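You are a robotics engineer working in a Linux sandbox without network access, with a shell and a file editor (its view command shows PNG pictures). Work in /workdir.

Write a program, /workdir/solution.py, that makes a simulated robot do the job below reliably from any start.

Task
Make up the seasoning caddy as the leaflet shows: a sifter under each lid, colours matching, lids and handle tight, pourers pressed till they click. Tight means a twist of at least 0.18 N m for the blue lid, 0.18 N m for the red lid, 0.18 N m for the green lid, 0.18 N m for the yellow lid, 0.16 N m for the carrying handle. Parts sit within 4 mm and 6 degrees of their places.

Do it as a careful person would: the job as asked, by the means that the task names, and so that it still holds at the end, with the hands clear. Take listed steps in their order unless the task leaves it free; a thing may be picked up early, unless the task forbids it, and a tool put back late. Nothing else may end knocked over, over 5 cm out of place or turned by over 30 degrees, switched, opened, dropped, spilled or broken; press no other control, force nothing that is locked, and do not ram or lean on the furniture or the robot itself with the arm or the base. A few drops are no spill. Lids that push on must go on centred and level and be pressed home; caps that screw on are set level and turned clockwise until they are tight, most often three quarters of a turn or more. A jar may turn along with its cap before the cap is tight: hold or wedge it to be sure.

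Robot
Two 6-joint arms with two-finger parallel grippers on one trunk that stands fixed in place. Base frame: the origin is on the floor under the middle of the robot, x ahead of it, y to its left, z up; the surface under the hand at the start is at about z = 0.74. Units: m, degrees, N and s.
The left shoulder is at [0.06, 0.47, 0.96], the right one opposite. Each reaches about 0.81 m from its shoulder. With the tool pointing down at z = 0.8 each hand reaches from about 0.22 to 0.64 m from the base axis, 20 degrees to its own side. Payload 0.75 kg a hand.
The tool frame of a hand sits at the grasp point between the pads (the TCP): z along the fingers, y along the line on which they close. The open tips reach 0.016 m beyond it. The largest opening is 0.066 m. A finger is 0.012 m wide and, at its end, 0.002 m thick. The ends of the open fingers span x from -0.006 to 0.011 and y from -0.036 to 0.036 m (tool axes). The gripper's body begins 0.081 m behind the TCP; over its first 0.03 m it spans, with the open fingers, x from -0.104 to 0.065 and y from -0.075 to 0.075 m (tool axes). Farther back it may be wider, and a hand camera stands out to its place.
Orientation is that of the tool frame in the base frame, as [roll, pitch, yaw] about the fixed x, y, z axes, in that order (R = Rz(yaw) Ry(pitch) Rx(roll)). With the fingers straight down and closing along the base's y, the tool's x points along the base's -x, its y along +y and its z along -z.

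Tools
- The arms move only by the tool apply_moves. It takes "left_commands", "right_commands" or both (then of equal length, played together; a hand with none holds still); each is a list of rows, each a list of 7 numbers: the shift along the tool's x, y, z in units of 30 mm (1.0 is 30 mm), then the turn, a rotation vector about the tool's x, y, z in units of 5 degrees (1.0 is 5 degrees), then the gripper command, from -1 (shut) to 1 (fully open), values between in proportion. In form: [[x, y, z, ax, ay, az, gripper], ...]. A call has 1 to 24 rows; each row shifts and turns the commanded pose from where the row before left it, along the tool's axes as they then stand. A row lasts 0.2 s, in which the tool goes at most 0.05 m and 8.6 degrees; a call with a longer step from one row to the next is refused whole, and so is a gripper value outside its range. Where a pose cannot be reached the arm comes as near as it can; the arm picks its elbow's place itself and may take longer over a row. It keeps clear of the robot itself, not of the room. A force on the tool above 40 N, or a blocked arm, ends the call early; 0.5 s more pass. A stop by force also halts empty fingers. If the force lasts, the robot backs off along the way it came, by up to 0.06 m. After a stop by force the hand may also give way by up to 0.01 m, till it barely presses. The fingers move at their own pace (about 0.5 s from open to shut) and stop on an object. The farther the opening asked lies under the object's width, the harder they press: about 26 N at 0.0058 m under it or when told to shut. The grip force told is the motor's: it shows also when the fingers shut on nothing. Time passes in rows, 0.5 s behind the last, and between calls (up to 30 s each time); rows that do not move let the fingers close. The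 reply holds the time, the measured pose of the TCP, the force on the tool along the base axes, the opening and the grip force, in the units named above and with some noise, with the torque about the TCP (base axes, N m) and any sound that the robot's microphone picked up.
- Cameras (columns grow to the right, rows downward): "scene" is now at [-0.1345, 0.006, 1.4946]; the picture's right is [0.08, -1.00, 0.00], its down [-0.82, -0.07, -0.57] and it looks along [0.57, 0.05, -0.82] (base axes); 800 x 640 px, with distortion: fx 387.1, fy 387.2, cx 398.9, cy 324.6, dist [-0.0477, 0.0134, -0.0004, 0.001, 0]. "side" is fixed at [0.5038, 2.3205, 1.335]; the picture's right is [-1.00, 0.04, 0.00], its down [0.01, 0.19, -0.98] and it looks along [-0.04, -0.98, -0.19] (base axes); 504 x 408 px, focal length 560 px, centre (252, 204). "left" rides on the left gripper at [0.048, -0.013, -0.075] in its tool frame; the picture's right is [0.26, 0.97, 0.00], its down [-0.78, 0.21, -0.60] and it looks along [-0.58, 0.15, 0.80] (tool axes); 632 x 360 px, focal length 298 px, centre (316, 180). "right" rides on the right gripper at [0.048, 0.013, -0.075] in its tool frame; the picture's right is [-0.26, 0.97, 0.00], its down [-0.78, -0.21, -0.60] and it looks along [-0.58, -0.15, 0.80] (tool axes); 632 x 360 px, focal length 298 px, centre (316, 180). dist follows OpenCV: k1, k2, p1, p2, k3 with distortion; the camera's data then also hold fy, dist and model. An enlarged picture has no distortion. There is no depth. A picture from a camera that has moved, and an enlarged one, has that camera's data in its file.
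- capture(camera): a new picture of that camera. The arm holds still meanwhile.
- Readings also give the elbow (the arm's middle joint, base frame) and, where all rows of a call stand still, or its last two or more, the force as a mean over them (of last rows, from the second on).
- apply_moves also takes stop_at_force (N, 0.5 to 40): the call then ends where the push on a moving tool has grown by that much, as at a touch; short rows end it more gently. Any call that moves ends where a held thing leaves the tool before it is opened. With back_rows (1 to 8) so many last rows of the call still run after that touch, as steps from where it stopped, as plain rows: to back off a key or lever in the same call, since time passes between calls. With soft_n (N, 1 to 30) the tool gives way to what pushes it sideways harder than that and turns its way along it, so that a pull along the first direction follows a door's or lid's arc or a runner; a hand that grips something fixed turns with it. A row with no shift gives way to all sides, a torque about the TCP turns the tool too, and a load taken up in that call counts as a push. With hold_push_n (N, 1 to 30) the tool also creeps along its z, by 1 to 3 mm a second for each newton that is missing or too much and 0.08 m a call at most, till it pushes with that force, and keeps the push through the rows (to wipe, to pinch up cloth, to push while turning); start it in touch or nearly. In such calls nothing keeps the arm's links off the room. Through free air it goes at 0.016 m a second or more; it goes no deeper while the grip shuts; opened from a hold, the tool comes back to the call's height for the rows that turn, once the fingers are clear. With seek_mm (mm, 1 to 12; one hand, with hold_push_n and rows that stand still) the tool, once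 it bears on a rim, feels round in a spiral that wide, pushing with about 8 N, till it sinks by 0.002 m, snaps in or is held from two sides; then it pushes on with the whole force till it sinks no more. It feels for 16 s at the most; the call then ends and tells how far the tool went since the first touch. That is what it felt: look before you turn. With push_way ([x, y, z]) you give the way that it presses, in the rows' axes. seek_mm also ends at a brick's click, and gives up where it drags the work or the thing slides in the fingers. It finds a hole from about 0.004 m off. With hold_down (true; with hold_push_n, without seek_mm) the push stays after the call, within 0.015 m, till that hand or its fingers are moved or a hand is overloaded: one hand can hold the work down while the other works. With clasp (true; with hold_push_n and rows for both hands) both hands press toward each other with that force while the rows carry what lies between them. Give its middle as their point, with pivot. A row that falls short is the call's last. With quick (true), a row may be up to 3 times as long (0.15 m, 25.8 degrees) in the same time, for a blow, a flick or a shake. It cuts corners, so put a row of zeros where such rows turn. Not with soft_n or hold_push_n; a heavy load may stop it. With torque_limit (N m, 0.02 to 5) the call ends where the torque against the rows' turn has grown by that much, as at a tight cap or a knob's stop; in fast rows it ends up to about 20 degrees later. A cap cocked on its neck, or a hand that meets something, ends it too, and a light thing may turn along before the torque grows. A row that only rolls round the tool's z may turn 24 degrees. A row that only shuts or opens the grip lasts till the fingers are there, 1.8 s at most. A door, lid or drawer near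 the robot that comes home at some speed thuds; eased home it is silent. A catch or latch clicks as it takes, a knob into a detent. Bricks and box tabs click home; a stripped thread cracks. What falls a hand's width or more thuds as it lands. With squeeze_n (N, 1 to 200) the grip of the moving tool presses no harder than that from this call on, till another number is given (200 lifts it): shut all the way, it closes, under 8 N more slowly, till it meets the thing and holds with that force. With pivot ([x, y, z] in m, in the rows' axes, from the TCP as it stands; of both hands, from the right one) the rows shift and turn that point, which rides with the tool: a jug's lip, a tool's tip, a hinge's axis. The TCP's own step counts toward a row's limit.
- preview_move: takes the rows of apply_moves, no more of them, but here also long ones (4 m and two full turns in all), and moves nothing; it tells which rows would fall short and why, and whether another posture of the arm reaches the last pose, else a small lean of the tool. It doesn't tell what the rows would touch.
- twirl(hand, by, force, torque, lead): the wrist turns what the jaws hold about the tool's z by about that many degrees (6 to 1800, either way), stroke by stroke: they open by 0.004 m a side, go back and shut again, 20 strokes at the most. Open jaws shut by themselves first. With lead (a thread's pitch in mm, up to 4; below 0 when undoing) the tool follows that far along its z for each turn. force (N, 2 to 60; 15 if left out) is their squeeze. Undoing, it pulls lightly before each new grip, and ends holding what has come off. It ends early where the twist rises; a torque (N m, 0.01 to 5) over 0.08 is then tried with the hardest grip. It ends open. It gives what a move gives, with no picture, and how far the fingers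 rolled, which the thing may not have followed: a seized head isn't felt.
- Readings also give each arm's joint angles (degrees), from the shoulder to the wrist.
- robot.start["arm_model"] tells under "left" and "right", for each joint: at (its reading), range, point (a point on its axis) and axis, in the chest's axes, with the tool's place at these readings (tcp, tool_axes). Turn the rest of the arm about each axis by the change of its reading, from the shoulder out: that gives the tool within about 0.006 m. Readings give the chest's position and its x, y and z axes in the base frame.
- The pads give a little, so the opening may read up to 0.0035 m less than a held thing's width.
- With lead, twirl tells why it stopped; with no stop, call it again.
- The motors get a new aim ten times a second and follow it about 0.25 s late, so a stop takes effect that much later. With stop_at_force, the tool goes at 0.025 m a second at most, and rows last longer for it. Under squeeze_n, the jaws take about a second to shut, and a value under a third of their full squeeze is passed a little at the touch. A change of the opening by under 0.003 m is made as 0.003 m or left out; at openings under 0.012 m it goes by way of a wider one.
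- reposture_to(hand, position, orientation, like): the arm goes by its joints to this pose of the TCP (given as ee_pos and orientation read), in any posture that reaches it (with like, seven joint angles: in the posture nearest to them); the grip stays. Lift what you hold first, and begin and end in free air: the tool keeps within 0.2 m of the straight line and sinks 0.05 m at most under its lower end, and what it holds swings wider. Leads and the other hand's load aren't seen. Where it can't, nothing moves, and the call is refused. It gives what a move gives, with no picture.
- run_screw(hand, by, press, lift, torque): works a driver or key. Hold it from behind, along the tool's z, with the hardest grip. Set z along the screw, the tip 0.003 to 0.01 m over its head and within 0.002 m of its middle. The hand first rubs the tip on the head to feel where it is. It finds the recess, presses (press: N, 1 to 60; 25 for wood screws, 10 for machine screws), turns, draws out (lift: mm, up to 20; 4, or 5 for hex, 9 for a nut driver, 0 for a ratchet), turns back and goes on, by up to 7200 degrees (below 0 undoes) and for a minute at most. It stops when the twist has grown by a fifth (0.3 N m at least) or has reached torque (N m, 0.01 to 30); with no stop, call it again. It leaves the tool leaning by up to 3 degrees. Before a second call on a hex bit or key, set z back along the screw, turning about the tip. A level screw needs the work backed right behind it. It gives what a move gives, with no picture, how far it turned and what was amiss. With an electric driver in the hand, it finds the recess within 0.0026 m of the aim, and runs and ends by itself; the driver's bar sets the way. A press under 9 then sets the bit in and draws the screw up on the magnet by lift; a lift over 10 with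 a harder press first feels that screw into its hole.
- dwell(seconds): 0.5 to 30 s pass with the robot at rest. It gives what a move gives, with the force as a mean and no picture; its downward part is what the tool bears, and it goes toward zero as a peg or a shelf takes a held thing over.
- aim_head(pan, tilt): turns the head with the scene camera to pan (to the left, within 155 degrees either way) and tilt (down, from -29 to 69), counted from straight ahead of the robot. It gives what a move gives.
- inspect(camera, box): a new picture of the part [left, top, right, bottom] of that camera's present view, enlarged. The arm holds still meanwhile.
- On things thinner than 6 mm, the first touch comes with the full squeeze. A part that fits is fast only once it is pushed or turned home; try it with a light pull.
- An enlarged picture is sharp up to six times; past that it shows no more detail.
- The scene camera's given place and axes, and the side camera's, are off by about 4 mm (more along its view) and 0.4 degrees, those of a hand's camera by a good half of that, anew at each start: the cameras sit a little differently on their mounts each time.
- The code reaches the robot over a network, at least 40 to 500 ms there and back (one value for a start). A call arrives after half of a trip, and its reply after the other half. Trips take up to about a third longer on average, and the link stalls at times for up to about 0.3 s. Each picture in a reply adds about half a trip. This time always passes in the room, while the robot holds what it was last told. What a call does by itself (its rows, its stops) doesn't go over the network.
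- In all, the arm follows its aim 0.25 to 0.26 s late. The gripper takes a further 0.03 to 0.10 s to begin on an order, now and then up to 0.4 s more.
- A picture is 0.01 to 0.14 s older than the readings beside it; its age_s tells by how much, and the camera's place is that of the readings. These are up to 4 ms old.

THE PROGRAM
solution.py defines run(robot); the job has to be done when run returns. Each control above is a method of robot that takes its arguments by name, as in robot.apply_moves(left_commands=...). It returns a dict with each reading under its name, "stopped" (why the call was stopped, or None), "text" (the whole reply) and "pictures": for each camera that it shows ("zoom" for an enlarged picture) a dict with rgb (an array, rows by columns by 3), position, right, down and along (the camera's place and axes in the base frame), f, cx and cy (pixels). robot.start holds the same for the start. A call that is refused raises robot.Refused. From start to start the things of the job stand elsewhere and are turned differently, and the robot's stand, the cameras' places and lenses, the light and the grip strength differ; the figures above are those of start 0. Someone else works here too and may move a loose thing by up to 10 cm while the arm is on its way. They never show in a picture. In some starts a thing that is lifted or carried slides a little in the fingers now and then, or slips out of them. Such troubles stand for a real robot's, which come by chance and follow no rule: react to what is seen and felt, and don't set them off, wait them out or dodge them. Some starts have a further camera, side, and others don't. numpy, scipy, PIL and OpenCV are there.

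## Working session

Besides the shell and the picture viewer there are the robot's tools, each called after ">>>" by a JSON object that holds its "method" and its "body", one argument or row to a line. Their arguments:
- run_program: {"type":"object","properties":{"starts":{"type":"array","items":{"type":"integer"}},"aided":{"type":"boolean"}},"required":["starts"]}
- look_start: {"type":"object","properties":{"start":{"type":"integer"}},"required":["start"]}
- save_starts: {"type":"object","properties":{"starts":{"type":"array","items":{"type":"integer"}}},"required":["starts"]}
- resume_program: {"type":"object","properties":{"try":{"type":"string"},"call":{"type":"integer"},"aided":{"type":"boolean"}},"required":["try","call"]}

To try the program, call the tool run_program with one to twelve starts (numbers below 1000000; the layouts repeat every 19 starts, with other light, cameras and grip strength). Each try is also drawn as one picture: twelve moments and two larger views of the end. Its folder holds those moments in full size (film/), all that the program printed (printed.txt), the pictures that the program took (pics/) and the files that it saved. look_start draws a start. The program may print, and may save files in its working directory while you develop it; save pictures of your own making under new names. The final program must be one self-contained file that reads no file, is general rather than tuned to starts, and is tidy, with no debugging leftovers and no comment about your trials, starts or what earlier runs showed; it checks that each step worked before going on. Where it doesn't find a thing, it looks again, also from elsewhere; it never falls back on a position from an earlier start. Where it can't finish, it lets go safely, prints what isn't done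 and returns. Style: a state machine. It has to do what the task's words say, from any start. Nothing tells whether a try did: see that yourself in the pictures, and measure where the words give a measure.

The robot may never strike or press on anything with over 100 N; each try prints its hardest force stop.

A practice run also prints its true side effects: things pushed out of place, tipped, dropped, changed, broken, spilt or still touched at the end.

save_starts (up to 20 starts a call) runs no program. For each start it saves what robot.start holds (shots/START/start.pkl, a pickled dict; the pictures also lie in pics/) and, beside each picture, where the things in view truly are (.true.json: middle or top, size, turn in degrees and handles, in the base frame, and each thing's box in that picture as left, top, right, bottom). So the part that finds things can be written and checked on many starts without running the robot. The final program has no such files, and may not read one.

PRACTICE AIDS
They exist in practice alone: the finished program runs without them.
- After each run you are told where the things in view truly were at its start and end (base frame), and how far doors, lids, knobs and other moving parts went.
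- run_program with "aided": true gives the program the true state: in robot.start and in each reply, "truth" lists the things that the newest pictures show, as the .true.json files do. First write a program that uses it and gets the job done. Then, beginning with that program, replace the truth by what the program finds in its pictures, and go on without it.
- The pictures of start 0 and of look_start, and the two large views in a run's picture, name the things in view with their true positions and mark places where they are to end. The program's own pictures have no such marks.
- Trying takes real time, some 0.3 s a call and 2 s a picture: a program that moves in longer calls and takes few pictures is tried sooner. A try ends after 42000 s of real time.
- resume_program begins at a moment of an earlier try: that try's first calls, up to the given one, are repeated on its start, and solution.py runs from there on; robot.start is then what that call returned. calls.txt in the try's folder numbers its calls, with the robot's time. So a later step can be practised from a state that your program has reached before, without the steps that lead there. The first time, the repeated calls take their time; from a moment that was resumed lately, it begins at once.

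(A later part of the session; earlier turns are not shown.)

View /workdir/tmp/a.png

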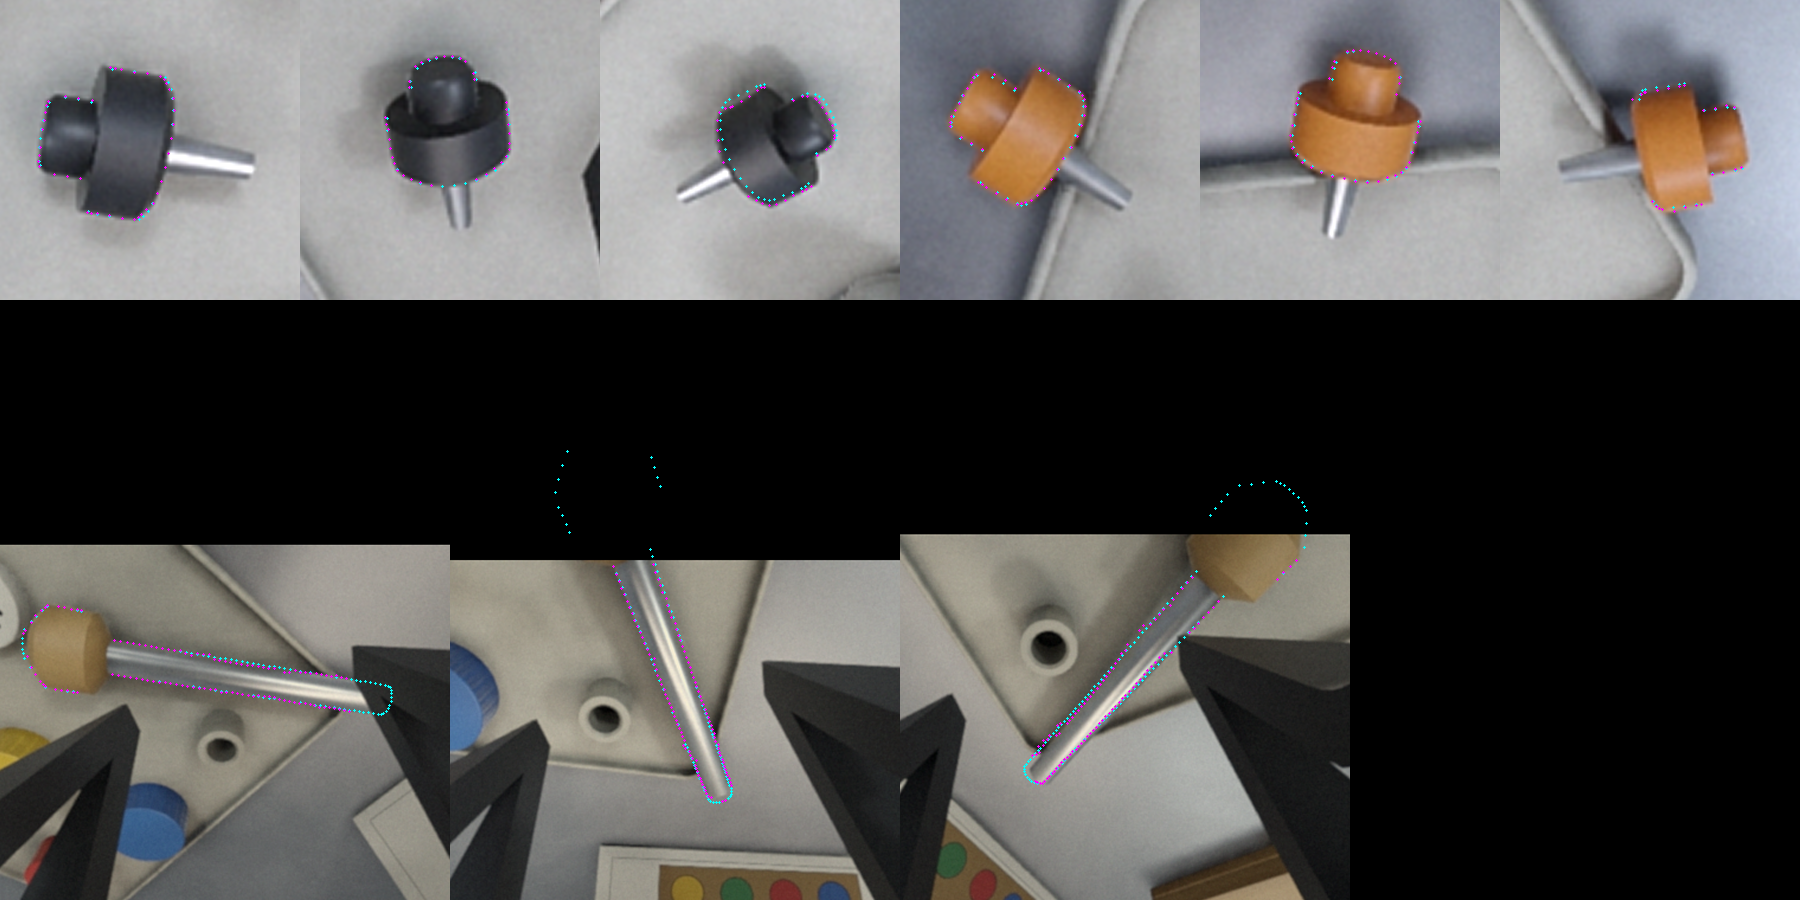

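```bash
cd /workdir && wc -l src/*.py exp/*.py *.py
```

```text
    20 src/00_head.py
    88 src/10_geom.py
   231 src/20_arm.py
   127 src/30_view.py
   114 src/40_caddy.py
   204 src/45_parts.py
   141 src/50_hand.py
    34 exp/base.py
    21 exp/dev.py
    29 exp/e1.py
    15 exp/e10.py
    21 exp/e11.py
    23 exp/e12.py
    24 exp/e13.py
    26 exp/e14.py
    27 exp/e15.py
    19 exp/e2.py
    18 exp/e3.py
    11 exp/e4.py
    17 exp/e5.py
    15 exp/e6.py
    25 exp/e7.py
    21 exp/e8.py
    15 exp/e9.py
    31 exp/prim.py
     5 build.py
    69 cal1.py
    42 cal2.py
    39 cal3.py
    10 dev.py
    25 dims.py
    45 dv.py
    14 mont.py
    11 shw.py
   981 solution.py
    15 t1.py
     7 truth.py
  2580 total
```

```bash
cd /workdir && cat src/00_head.py src/10_geom.py src/20_arm.py
```

```text
"""Makes up the seasoning caddy in the order of its leaflet.

Lengths are in metres and angles in radians unless a name says otherwise.
"""
import copy
import itertools

import cv2
import numpy as np
from scipy.spatial.transform import Rotation

DEG = np.pi / 180
UP = np.array([0.0, 0.0, 1.0])
TABLE = 0.74


class Trouble(Exception):
    """A step did not work out; the message says what was seen or felt."""


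# ---------------------------------------------------------------- geometry

def rot_x(a):
    c, s = np.cos(a), np.sin(a)
    return np.array([[1.0, 0, 0], [0, c, -s], [0, s, c]])


def rot_y(a):
    c, s = np.cos(a), np.sin(a)
    return np.array([[c, 0, s], [0, 1.0, 0], [-s, 0, c]])


def rot_z(a):
    c, s = np.cos(a), np.sin(a)
    return np.array([[c, -s, 0], [s, c, 0], [0, 0, 1.0]])


def rot(vector):
    return cv2.Rodrigues(np.asarray(vector, float))[0]


def rot_vector(R):
    return Rotation.from_matrix(R).as_rotvec()


def norm(v):
    return np.linalg.norm(v, axis=-1)


def unit(v):
    v = np.asarray(v, float)
    return v / np.maximum(norm(v), 1e-12)[..., None]


def wrap(a):
    return (a + np.pi) % (2 * np.pi) - np.pi


def bearing(v):
    return np.arctan2(v[1], v[0])


def heading(a):
    """Level unit vectors at the bearings a."""
    a = np.asarray(a, float)
    return np.stack([np.cos(a), np.sin(a), 0 * a], -1)


def at_height(p, z):
    return np.array([p[0], p[1], z])


def between(a, b):
    """The smallest rotation that turns direction a into direction b."""
    axis = np.cross(a, b)
    return rot(unit(axis) * np.arctan2(norm(axis), np.dot(a, b)))


def angle_between(a, b):
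    return np.arctan2(norm(np.cross(a, b)), np.dot(a, b))


def hand_axes(yaw, tilt=0.0):
    """Fingers down and leaning by tilt toward the bearing yaw, the hand's camera on the other side."""
    return rot_z(yaw) @ rot_y(np.pi - tilt)


def gauss_newton(residual, x, steps=3, scale=None):
    """Least squares; with scale, its first residuals are weighted down beyond that size.

    residual(x) returns (measured residuals, prior residuals). Returns x and its information matrix.
    """
    x = np.array(x, float)
    for _ in range(steps):
        data, prior = residual(x)
        r = np.concatenate([data, prior])
        J = np.stack([(np.concatenate(residual(x + 1e-6 * e)) - r) / 1e-6 for e in np.eye(len(x))], 1)
        step = np.zeros(len(x))
        for _ in range(4 if scale else 1):
            w = np.ones(len(r))
            if scale:
                w[:len(data)] = 1 / (1 + ((r + J @ step)[:len(data)] / scale) ** 2)
            info = J.T @ (J * w[:, None]) + 1e-9 * np.eye(len(x))
            step = -np.linalg.solve(info, J.T @ (w * r))
        x += step
    return x, info


# ---------------------------------------------------------------- arms

UPPER_ARM = np.array([0.05955, 0.0, 0.3])
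FOREARM = 0.3
TOOL = 0.1996
OPEN = 0.066
# The readings hold only while the elbow stays well bent.
JOINT_LOW = np.array([-170, -100, 35, -150, -100, -171]) * DEG
JOINT_HIGH = np.array([170, 64, 165, 150, 121, 171]) * DEG
LEAST_BEND = 10 * DEG
WRIST_DOWN, WRIST_UP = np.array([[0, 0, 0, 0, 1.0, 0], [0, 0, 0, 0, -1.0, 0]])
STIFFNESS = np.array([70.0, 146.0, 140.0, 25.0, 35.0, 18.0])
FRICTION_PLAY = np.array([0.22, 0.70, 0.42, 0.12, 0.18, 0.35]) * DEG
STILL = np.array([0.04, 0.05, 0.08, 0.1, 0.1, 0.2]) * DEG
# Calibration: five joint offsets, shift and turn of the base, shift and turn of the camera.
CALIBRATION_SPREAD = np.concatenate([np.array([1, 1, 5, 4, 4]) * DEG, [0.01] * 3, np.array([0.5, 0.5, 2]) * DEG,
                                     [0.003] * 3, [0.3 * DEG] * 3])


def chain(q):
    """TCP, tool axes, joint points and joint axes, from the shoulder, for the joint angles q."""
    waist = rot_z(q[0])
    upper = waist @ rot_y(q[1])
    fore = upper @ rot_y(q[2])
    elbow = upper @ UPPER_ARM
    wrist = elbow + FOREARM * fore[:, 2]
    rolled = fore @ rot_z(q[3])
    R = rolled @ rot_y(q[4]) @ rot_z(q[5])
    points = np.array([0 * elbow, 0 * elbow, elbow, wrist, wrist, wrist])
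    axes = np.array([UP, waist[:, 1], waist[:, 1], fore[:, 2], rolled[:, 1], R[:, 2]])
    return wrist + TOOL * R[:, 2], R, points, axes


def inverse(p, R, near):
    """Joint angles for a pose from the shoulder, with the wrist bent and rolled as in near; None if out of reach."""
    wrist = p - TOOL * R[:, 2]
    upper, bend = norm(UPPER_ARM), np.arctan2(UPPER_ARM[0], UPPER_ARM[2])
    c = (wrist @ wrist - upper ** 2 - FOREARM ** 2) / (2 * upper * FOREARM)
    if abs(c) > 1:
        return None
    e = np.arccos(c)
    waist = bearing(wrist)
    shoulder = (np.arctan2(norm(wrist[:2]), wrist[2]) - bend
                - np.arctan2(FOREARM * np.sin(e), upper + FOREARM * np.cos(e)))
    M = (rot_z(waist) @ rot_y(shoulder + e + bend)).T @ R
    way = 1.0 if near[4] > 0 else -1.0
    return np.array([waist, shoulder, e + bend, np.arctan2(way * M[1, 2], way * M[0, 2]),
                     way * np.arccos(np.clip(M[2, 2], -1, 1)),
                     near[5] + wrap(np.arctan2(way * M[2, 1], -way * M[2, 0]) - near[5])])


def wrench_torques(q, force, torque=(0, 0, 0)):
    """The joint torques with which the tool exerts this force and torque at the TCP."""
    p, _, points, axes = chain(q)
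    return np.cross(axes, p - points) @ np.asarray(force, float) + axes @ np.asarray(torque, float)


def sag(q):
    """How far each motor's aim must lead its joint to bear the arm's weight."""
    _, R, points, axes = chain(q)
    upper, fore, tool = (axes @ np.cross(v, 9.81 * UP) for v in (points[2], points[3] - points[2], R[:, 2]))
    return np.array([0, 0.2 * upper[1] + 0.225 * fore[1] - 0.2, 0.2 * fore[2], 0.07 * tool[3], 0.025 * tool[4], 0]) * DEG


class Arm:
    """One arm: its calibrated kinematics, and moves that make up for its soft, rubbing joints."""

    def __init__(self, robot, name):
        self.robot, self.name = robot, name
        self.side = 1.0 if name == "right" else -1.0
        model = robot.start["arm_model"][name]
        self.shoulder = np.array(robot.start["chest position"]) + model["point"][1]
        self.calibration = np.zeros(len(CALIBRATION_SPREAD))
        self.lens = np.array([0.0477, 0.0126 * self.side, -0.0752])
        along = unit([-0.5769, -0.1528 * self.side, 0.8024])
        right = unit(np.cross(along, -UP))
        self.lens_axes = np.stack([right, np.cross(along, right), along], 1) * [-1, -1, 1]
        self.opening = OPEN
        self.load = 0.0
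        self.play = np.stack([0 * FRICTION_PLAY, FRICTION_PLAY], 1)
        self.play_spread = np.tile(np.eye(2) * (0.12 * DEG) ** 2, (6, 1, 1))
        self.read(robot.start)
        self.aim = self.q + sag(self.q)

    # -- kinematics

    def read(self, reply):
        get = lambda key: np.array(reply[f"{self.name}_{key}"], float)
        angles = get("joint angles")[[0, 1, 3, 4, 5, 6]] * DEG * [self.side, 1, 1, self.side, 1, self.side]
        # The TCP's reading is finer than the rounded joint readings, so it sharpens them.
        p, _, points, axes = chain(angles)
        J = np.cross(axes, p - points).T
        self.q = angles + J.T @ np.linalg.solve(J @ J.T + 0.01 * np.eye(3), get("ee_pos") - self.shoulder - p)
        self.width, self.grip_force = float(get("grip_width")), float(get("grip_force"))
        self.force, self.torque = get("force"), get("ft_torque")
        self.reply = reply

    def pose(self, q=None, calibration=None):
        """Where the TCP truly is at the joint readings q, and its axes."""
        c = self.calibration if calibration is None else calibration
        p, R = chain((self.q if q is None else q) + np.r_[0, c[:5]])[:2]
        base = rot(c[8:11])
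        return self.shoulder + c[5:8] + base @ p, base @ R

    def mount(self, calibration=None):
        """The camera's place and axes in the tool frame."""
        c = self.calibration if calibration is None else calibration
        return self.lens + c[11:14], self.lens_axes @ rot(c[14:17])

    def camera(self, q=None, calibration=None):
        p, R = self.pose(q, calibration)
        lens, axes = self.mount(calibration)
        return p + R @ lens, R @ axes

    def solve(self, p, R, near=WRIST_DOWN, margin=0.0):
        """The joint readings that put the TCP truly at this pose, the wrist as in near; or None."""
        c = self.calibration
        base = rot(c[8:11])
        q = inverse(base.T @ (p - self.shoulder - c[5:8]), base.T @ R, near + np.r_[0, c[:5]])
        if q is None:
            return None
        q -= np.r_[0, c[:5]]
        within = np.all(q > JOINT_LOW + margin) and np.all(q < JOINT_HIGH - margin)
        return q if within and abs(q[4]) > LEAST_BEND + margin else None

    def path(self, poses, start=None):
        """Joint readings along a list of poses, or None if one is out of reach."""
        qs = [self.q if start is None else start]
        for p, R in poses:
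            qs.append(self.solve(p, R, qs[-1]))
            if qs[-1] is None:
                return None
        return qs[1:]

    # -- moves

    def lead(self, q, force=(0, 0, 0), torque=(0, 0, 0)):
        """How far the aims lead the joints, friction apart, when the tool exerts this force and torque."""
        return sag(q) + wrench_torques(q, np.asarray(force) + 9.81 * self.load * UP, torque) / STIFFNESS

    def send(self, aims, openings=None, **options):
        """Runs the motors' aims through these joint angles, a row each."""
        rows, ends = [], []
        last = self.aim
        for k, aim in enumerate(aims):
            (p0, R0), (p1, R1) = chain(last)[:2], chain(aim)[:2]
            turn = max(norm(rot_vector(R0.T @ R1)), np.abs(aim - last).max() / 2)
            parts = int(max(1, np.ceil(norm(p1 - p0) / 0.045), np.ceil(turn / (8 * DEG))))
            if openings is not None:
                self.opening = openings[k]
            for q in np.linspace(last, aim, parts + 1)[1:]:
                p1, R1 = chain(q)[:2]
                rows.append([*(R0.T @ (p1 - p0) / 0.03), *(rot_vector(R0.T @ R1) / (5 * DEG)),
                             np.clip(2 * self.opening / OPEN - 1, -1, 1)])
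                ends.append(q)
                p0, R0 = p1, R1
            last = aim
        for k in range(0, len(rows), 24):
            commands = {f"{self.name}_commands": np.array(rows[k:k + 24]).tolist()}
            reply = self.robot.apply_moves(**commands, **options)
            self.read(reply)
            self.aim = ends[k:k + 24][-1]
            if reply["stopped"]:
                self.find_aim()
                return reply["stopped"]
        return None

    def find_aim(self):
        """Works out the motors' aims from the force reading, after a call was cut short."""
        _, _, points, axes = chain(self.q)
        torques = np.r_[np.cross(axes[:3], points[3] - points[:3]) @ self.force, axes[3:] @ self.torque]
        self.aim = self.q + sag(self.q) - torques / STIFFNESS

    def follow(self, qs, force=(0, 0, 0), torque=(0, 0, 0), free=True, **options):
        """Moves through the joint readings qs, a row each. Returns why it was stopped, or None."""
        aims, first, last = [], self.q, self.q
            ahead = qs[min(k + 1, len(qs) - 1)] - last
            moving = np.abs(ahead) > STILL
            way = np.sign(ahead) * moving if k == 0 else np.where(moving, np.sign(ahead), way)
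            aims.append(q + self.lead(q, force, torque) + self.play[:, 0] + way * self.play[:, 1])
            last = np.where(moving, q, last)
        stopped = self.send(aims, **options)
        if free and not stopped:
            self.learn_play(way * (way * (self.q - first) > 0.12 * DEG))
        return stopped

    def learn_play(self, way):
        """Learns from the joints that have just slid how far their aims must lead: a bias, and friction."""
        self.play_spread[:, 0, 0] += (0.05 * DEG) ** 2
        for j in np.nonzero(way)[0]:
            h, spread = np.array([1.0, way[j]]), self.play_spread[j]
            surprise = (self.aim - self.q - self.lead(self.q))[j] - h @ self.play[j]
            gain = spread @ h / (h @ spread @ h + (0.15 * DEG) ** 2)
            self.play[j] += gain * np.clip(surprise, -0.5 * DEG, 0.5 * DEG)
            self.play_spread[j] = spread - np.outer(gain, h @ spread)

    def line(self, p, R=None, step=0.03, turn=6 * DEG):
        """Joint readings along a straight, eased move to this pose, or None."""
        p0, R0 = self.pose()
        vector = np.zeros(3) if R is None else rot_vector(R @ R0.T)
        count = int(max(1, np.ceil(1.3 * norm(p - p0) / step), np.ceil(1.3 * norm(vector) / turn)))
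        return self.path([(p0 + s * (p - p0), rot(s * vector) @ R0) for s in eased(count)])

    def swing(self, q):
        """Goes to the joint readings q by the joints, through free air."""
        aim = q + self.lead(q)
        count = int(max(2, np.ceil(norm(chain(q)[0] - chain(self.q)[0]) / 0.03),
                        np.ceil(np.abs(aim - self.aim).max() / (7 * DEG))))
        return self.follow([self.q + s * (q - self.q) for s in eased(count)])

    def restart(self, q):
        """Goes to q by an absolute order, after which the motors' aims are known exactly."""
        aim = q + self.lead(q)
        p, R = chain(aim)[:2]
        like = np.insert(aim * [self.side, 1, 1, self.side, 1, self.side], 2, 0) / DEG
        self.read(self.robot.reposture_to(
            hand=self.name, position=(p + self.shoulder).tolist(), like=like.tolist(),
            orientation=Rotation.from_matrix(R).as_euler("xyz", degrees=True).tolist()))
        self.aim = aim

    def grip(self, opening, **options):
        return self.send([self.aim], [opening], **options)


def eased(count):
    """Shares of a move after each of its rows, slower at both ends."""
    s = np.arange(1, count + 1) / count
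    return s - 0.6 * np.sin(2 * np.pi * s) / (2 * np.pi) if count > 2 else s
```

```bash
cd /workdir && cat src/30_view.py src/40_caddy.py
```

```text
# ---------------------------------------------------------------- pictures

class View:
    """A picture with its camera's place p and axes R (right, down, along)."""

    def __init__(self, picture, pose=None, gain=(1, 1, 1)):
        self.raw = np.asarray(picture["rgb"])
        self.rgb = self.raw.astype(np.float32) * np.float32(gain)
        self.size = np.array(self.raw.shape[1::-1])
        self.focal = np.array([picture["f"], picture.get("fy", picture["f"])], float)
        self.centre = np.array([picture["cx"], picture["cy"]], float) - 0.5
        self.dist = picture.get("dist")
        u, _, vt = np.linalg.svd(np.array([picture["right"], picture["down"], picture["along"]], float).T)
        self.p, self.R = pose or (np.array(picture["position"], float), u @ vt)
        self.hidden = np.zeros(self.raw.shape[:2], np.float32)

    def moved(self, x, about):
        """The same picture, its camera turned by x[:3] about a point and shifted by x[3:]."""
        view, turn = copy.copy(self), rot(x[:3])
        view.p, view.R = about + turn @ (self.p - about) + x[3:], turn @ self.R
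        return view

    def project(self, points):
        d = (np.asarray(points, float) - self.p) @ self.R
        n = d[..., :2] / np.maximum(d[..., 2:], 1e-3)
        if self.dist is not None:
            k1, k2, p1, p2, k3 = self.dist
            x, y = n[..., 0], n[..., 1]
            r2 = np.minimum(x * x + y * y, 4.0)
            g = 1 + r2 * (k1 + r2 * (k2 + r2 * k3))
            n = np.stack([x * g + 2 * p1 * x * y + p2 * (r2 + 2 * x * x),
                          y * g + 2 * p2 * x * y + p1 * (r2 + 2 * y * y)], -1)
        return n * self.focal + self.centre

    def ray(self, pixels):
        n = (np.asarray(pixels, float) - self.centre) / self.focal
        if self.dist is not None:
            n = cv2.undistortPoints(n.reshape(-1, 1, 2), np.eye(3), np.array(self.dist, float)).reshape(n.shape)
        return np.concatenate([n, np.ones_like(n[..., :1])], -1) @ self.R.T

    def on_level(self, pixels, z):
        """The points at height z that these pixels show."""
        d = self.ray(pixels)
        return self.p + d * ((z - self.p[2]) / d[..., 2])[..., None]

    def scale(self, point):
        """Pixels to the metre at this point."""
        return self.focal[0] / max((point - self.p) @ self.R[:, 2], 0.02)

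    def shows(self, pixels, margin=2):
        inside = np.all((pixels > margin) & (pixels < self.size - 1 - margin), -1)
        return inside & (sample(self.hidden, pixels) < 0.01)

    def hide(self, points, grow=0):
        """Marks what lies behind the convex hull of these points as unseen."""
        pixels = np.clip(self.project(points), -5000, 5000).astype(np.int32)
        hull = cv2.convexHull(pixels)
        cv2.fillConvexPoly(self.hidden, hull, 1.0)
        if grow:
            cv2.polylines(self.hidden, [hull], True, 1.0, 2 * int(grow) + 1)


def sample(image, pixels):
    """The image's values at these pixels, interpolated."""
    pixels = np.asarray(pixels, np.float32)
    shape = pixels.shape[:-1]
    count = int(np.prod(shape))
    flat = np.zeros((-(-max(count, 1) // 1024) * 1024, 2), np.float32)
    flat[:count] = pixels.reshape(-1, 2)
    out = cv2.remap(image, flat.reshape(-1, 1024, 2), None, cv2.INTER_LINEAR, borderMode=cv2.BORDER_REPLICATE)
    return out.reshape(len(flat), -1)[:count].reshape(shape + image.shape[2:])


def blur(image, sigma):
    return cv2.GaussianBlur(image, (0, 0), sigma)


def chroma(rgb):
    """Colour apart from brightness: red against green, and yellow against blue."""
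    r, g, b = np.moveaxis(np.asarray(rgb, np.float32), -1, 0)
    total = r + g + b + 30
    return np.stack([(r - g) / total, (0.5 * (r + g) - b) / total], -1)


def level_grid(low, high, z, cell):
    """Points of a level rectangle, x down its rows and y along them."""
    x, y = np.meshgrid(np.arange(low[0], high[0], cell), np.arange(low[1], high[1], cell), indexing="ij")
    return np.stack([x, y, np.full_like(x, z)], -1)


def edge_normals(view, points, inward, along):
    """Unit steps in the picture across edges that run along `along`, to the side of inward."""
    start = view.project(points)
    normal = unit(view.project(points + 1e-4 * along) - start)[:, ::-1] * [1, -1]
    return normal * np.where(np.sum((view.project(points + 1e-4 * inward) - start) * normal, 1) < 0, -1, 1)[:, None]


def trace(view, points, inward, along, reach, rate=None, least=5.0):
    """Looks for an edge across each point, within reach pixels.

    The edges run along `along`, inward points to the thing's own side, and rate rates colours as the thing's.
    Returns the pixels found, the edges' normals, which points found an edge and which were in sight.
    """
    start, normal = view.project(points), edge_normals(view, points, inward, along)
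    tangent = normal[:, ::-1] * [1, -1]
    steps = np.arange(-np.ceil(reach) - 3, np.ceil(reach) + 3.01, 0.5)
    grid = start[:, None] + normal[:, None] * steps[:, None]
    colours = sum(sample(view.rgb, grid + k * tangent[:, None]) for k in (-1.5, -0.5, 0.5, 1.5)) / 4
    colours = cv2.GaussianBlur(colours, (7, 1), 1.2, sigmaY=0.01)
    slope = norm(colours[:, 6:-4] - colours[:, 4:-6])
    steps = steps[5:-5]
    score = slope * np.exp(-0.5 * (steps / reach) ** 2)
    if rate:
        score *= rate(colours[:, 10:], colours[:, :-10])
    score[:, [0, -1]] = 0
    score[:, 1:-1] *= (slope[:, 1:-1] >= slope[:, 2:]) & (slope[:, 1:-1] >= slope[:, :-2])
    rows, best = np.arange(len(points)), np.clip(score.argmax(1), 1, len(steps) - 2)
    a, b, c = (slope[rows, best + k] for k in (-1, 0, 1))
    shift = np.clip(0.25 * (a - c) / np.minimum(a - 2 * b + c, -1e-6), -0.25, 0.25)
    found = start + normal * (steps[best] + shift)[:, None]
    seen = view.shows(start) & view.shows(found + 2 * normal) & view.shows(found - 2 * normal)
    return found, normal, seen & (score[rows, best] > least), seen


def misfit(view, points, found, normal):
    """How many pixels each point lies off the edge that was found for it."""
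    return np.sum((view.project(points) - found) * normal, 1)


# ---------------------------------------------------------------- the caddy

TOP = 0.765
WELL_DEPTH = 0.013
CADDY_HALF = np.array([0.15, 0.075])
WELLS = {"blue": (-0.108, -0.038, 0.0242), "red": (-0.036, -0.038, 0.0242), "green": (0.036, -0.038, 0.0242),
         "yellow": (0.108, -0.038, 0.0242), "black": (-0.108, 0.038, 0.0232), "orange": (0.108, 0.038, 0.0232),
         "steel": (0.05, 0.04, 0.0162)}
STUD = (-0.012, 0.030)
WOOD = np.array([165.0, 143.0, 111.0])
ROOM_GREY = np.array([112.0, 115.0, 118.0])


def woodness(rgb):
    off = (chroma(rgb) - chroma(WOOD)) / np.float32([0.035, 0.04])
    return np.exp(-0.5 * np.sum(off * off, -1) ** 1.5)


def caddy_edges():
    """Points on the edges of the caddy's top, in its own frame, and the way to the wood from each."""
    ring = heading(np.linspace(0, 2 * np.pi, 36, endpoint=False))
    points = [np.array([x, y, 0]) + r * ring for x, y, r in WELLS.values()]
    inward = [ring] * len(WELLS)
    for side, (half, depth) in zip(heading(np.arange(4) * np.pi / 2), [CADDY_HALF[::-1], CADDY_HALF] * 2):
        run = np.arange(0.005 - half, half - 0.004, 0.005)
        points.append(depth * side + np.outer(run, np.cross(UP, side)))
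        inward.append(np.tile(-side, (len(run), 1)))
    return np.vstack(points), np.vstack(inward)


class Caddy:
    """Where the caddy stands: the middle of its top and its turn."""

    EDGES, INWARD = caddy_edges()

    def __init__(self, x, y, yaw):
        self.state = np.array([x, y, yaw], float)
        self.p, self.yaw, self.R = np.array([x, y, TOP]), yaw, rot_z(yaw)

    def at(self, x, y, z=0.0):
        return self.p + self.R @ [x, y, z]

    def place(self, points):
        return self.p + points @ self.R.T

    def well(self, colour):
        """The middle of a well's floor."""
        return self.at(*WELLS[colour][:2], -WELL_DEPTH)

    def trace(self, view, reach):
        """The caddy's edge points that the view shows, with the pixels and normals found, and their share."""
        inward = self.INWARD @ self.R.T
        found, normal, good, seen = trace(view, self.place(self.EDGES), inward, np.cross(inward, UP), reach,
                                          lambda inner, outer: woodness(inner), 3.0)
        return self.EDGES[good], found[good], normal[good], max(seen.sum(), 60)

    def colour(self, view):
        """The colour of its wood in the raw picture."""
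        pixels = view.project(self.place(self.EDGES + 0.005 * self.INWARD))
        return np.median(sample(view.raw, pixels[view.shows(pixels)]), 0)


def search_caddy(view, around, reach, yaws):
    """The pose at which the caddy's pattern best matches the wood in a view, and how well (0 to 1)."""
    cell, half = 0.004, 44
    span = reach + half * cell
    grid = level_grid(around[:2] - span, around[:2] + span, TOP, cell)
    pixels = view.project(grid)
    smooth = blur(view.rgb, max(0.7, 0.3 * cell * view.scale(at_height(around, TOP))))
    image = np.float32((2 * woodness(sample(smooth, pixels)) - 1) * view.shows(pixels))
    offsets = level_grid([-half * cell] * 2, [(half + 0.5) * cell] * 2, 0, cell)
    best = (-1.0, None)
    for yaw in yaws:
        local = (offsets @ rot_z(yaw))[..., :2]
        outside = np.max(np.abs(local) - CADDY_HALF, -1)
        in_well = np.any([norm(local - [x, y]) < r for x, y, r in WELLS.values()], 0)
        pattern = np.float32(np.where(in_well, -1.0, np.where(outside < 0, 1.0, -0.5 * (outside < 0.02))))
        scores = cv2.matchTemplate(image, pattern, cv2.TM_CCORR) / np.abs(pattern).sum()
        i, j = np.unravel_index(scores.argmax(), scores.shape)
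        if scores[i, j] > best[0]:
            best = (scores[i, j], Caddy(*grid[i + half, j + half, :2], yaw))
    return best[1], best[0]


def fit_caddy(views, caddy, reaches=(0.004, 0.002, 0.001)):
    """The caddy's pose from its edges in views whose places are known, and the share of edges that fit."""
    for reach in reaches:
        traces = [caddy.trace(view, max(2.0, reach * view.scale(caddy.p))) for view in views]
        start = caddy.state

        def residual(x):
            moved = Caddy(*x)
            return (np.concatenate([misfit(v, moved.place(t[0]), *t[1:3]) for v, t in zip(views, traces)]),
                    (x - start) / [0.01, 0.01, 0.1])
        caddy = Caddy(*gauss_newton(residual, start, 2, max(0.5, 0.2 * reach * views[0].scale(caddy.p)))[0])
    return caddy, np.sum(np.abs(residual(caddy.state)[0]) < 1.2) / sum(t[3] for t in traces)


def register(view, caddy, reaches=(0.008, 0.006, 0.004, 0.002, 0.001, 0.001)):
    """Moves a view's camera till it sees the caddy where that stands. Returns it, its edges and their share."""
    first = view
    x = np.zeros(6)
    for reach in reaches:
        pixels = max(2.0, reach * view.scale(caddy.p))
        local, found, normal, seen = caddy.trace(view, pixels)

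        def residual(x):
            return misfit(first.moved(x, caddy.p), caddy.place(local), found, normal), x / ([0.1] * 3 + [0.03] * 3)
        x = gauss_newton(residual, x, 2, max(0.4, pixels / 6))[0]
        view = first.moved(x, caddy.p)
    good = np.abs(residual(x)[0]) < 0.9
    return view, (caddy.place(local[good]), found[good], normal[good]), good.sum() / seen
```

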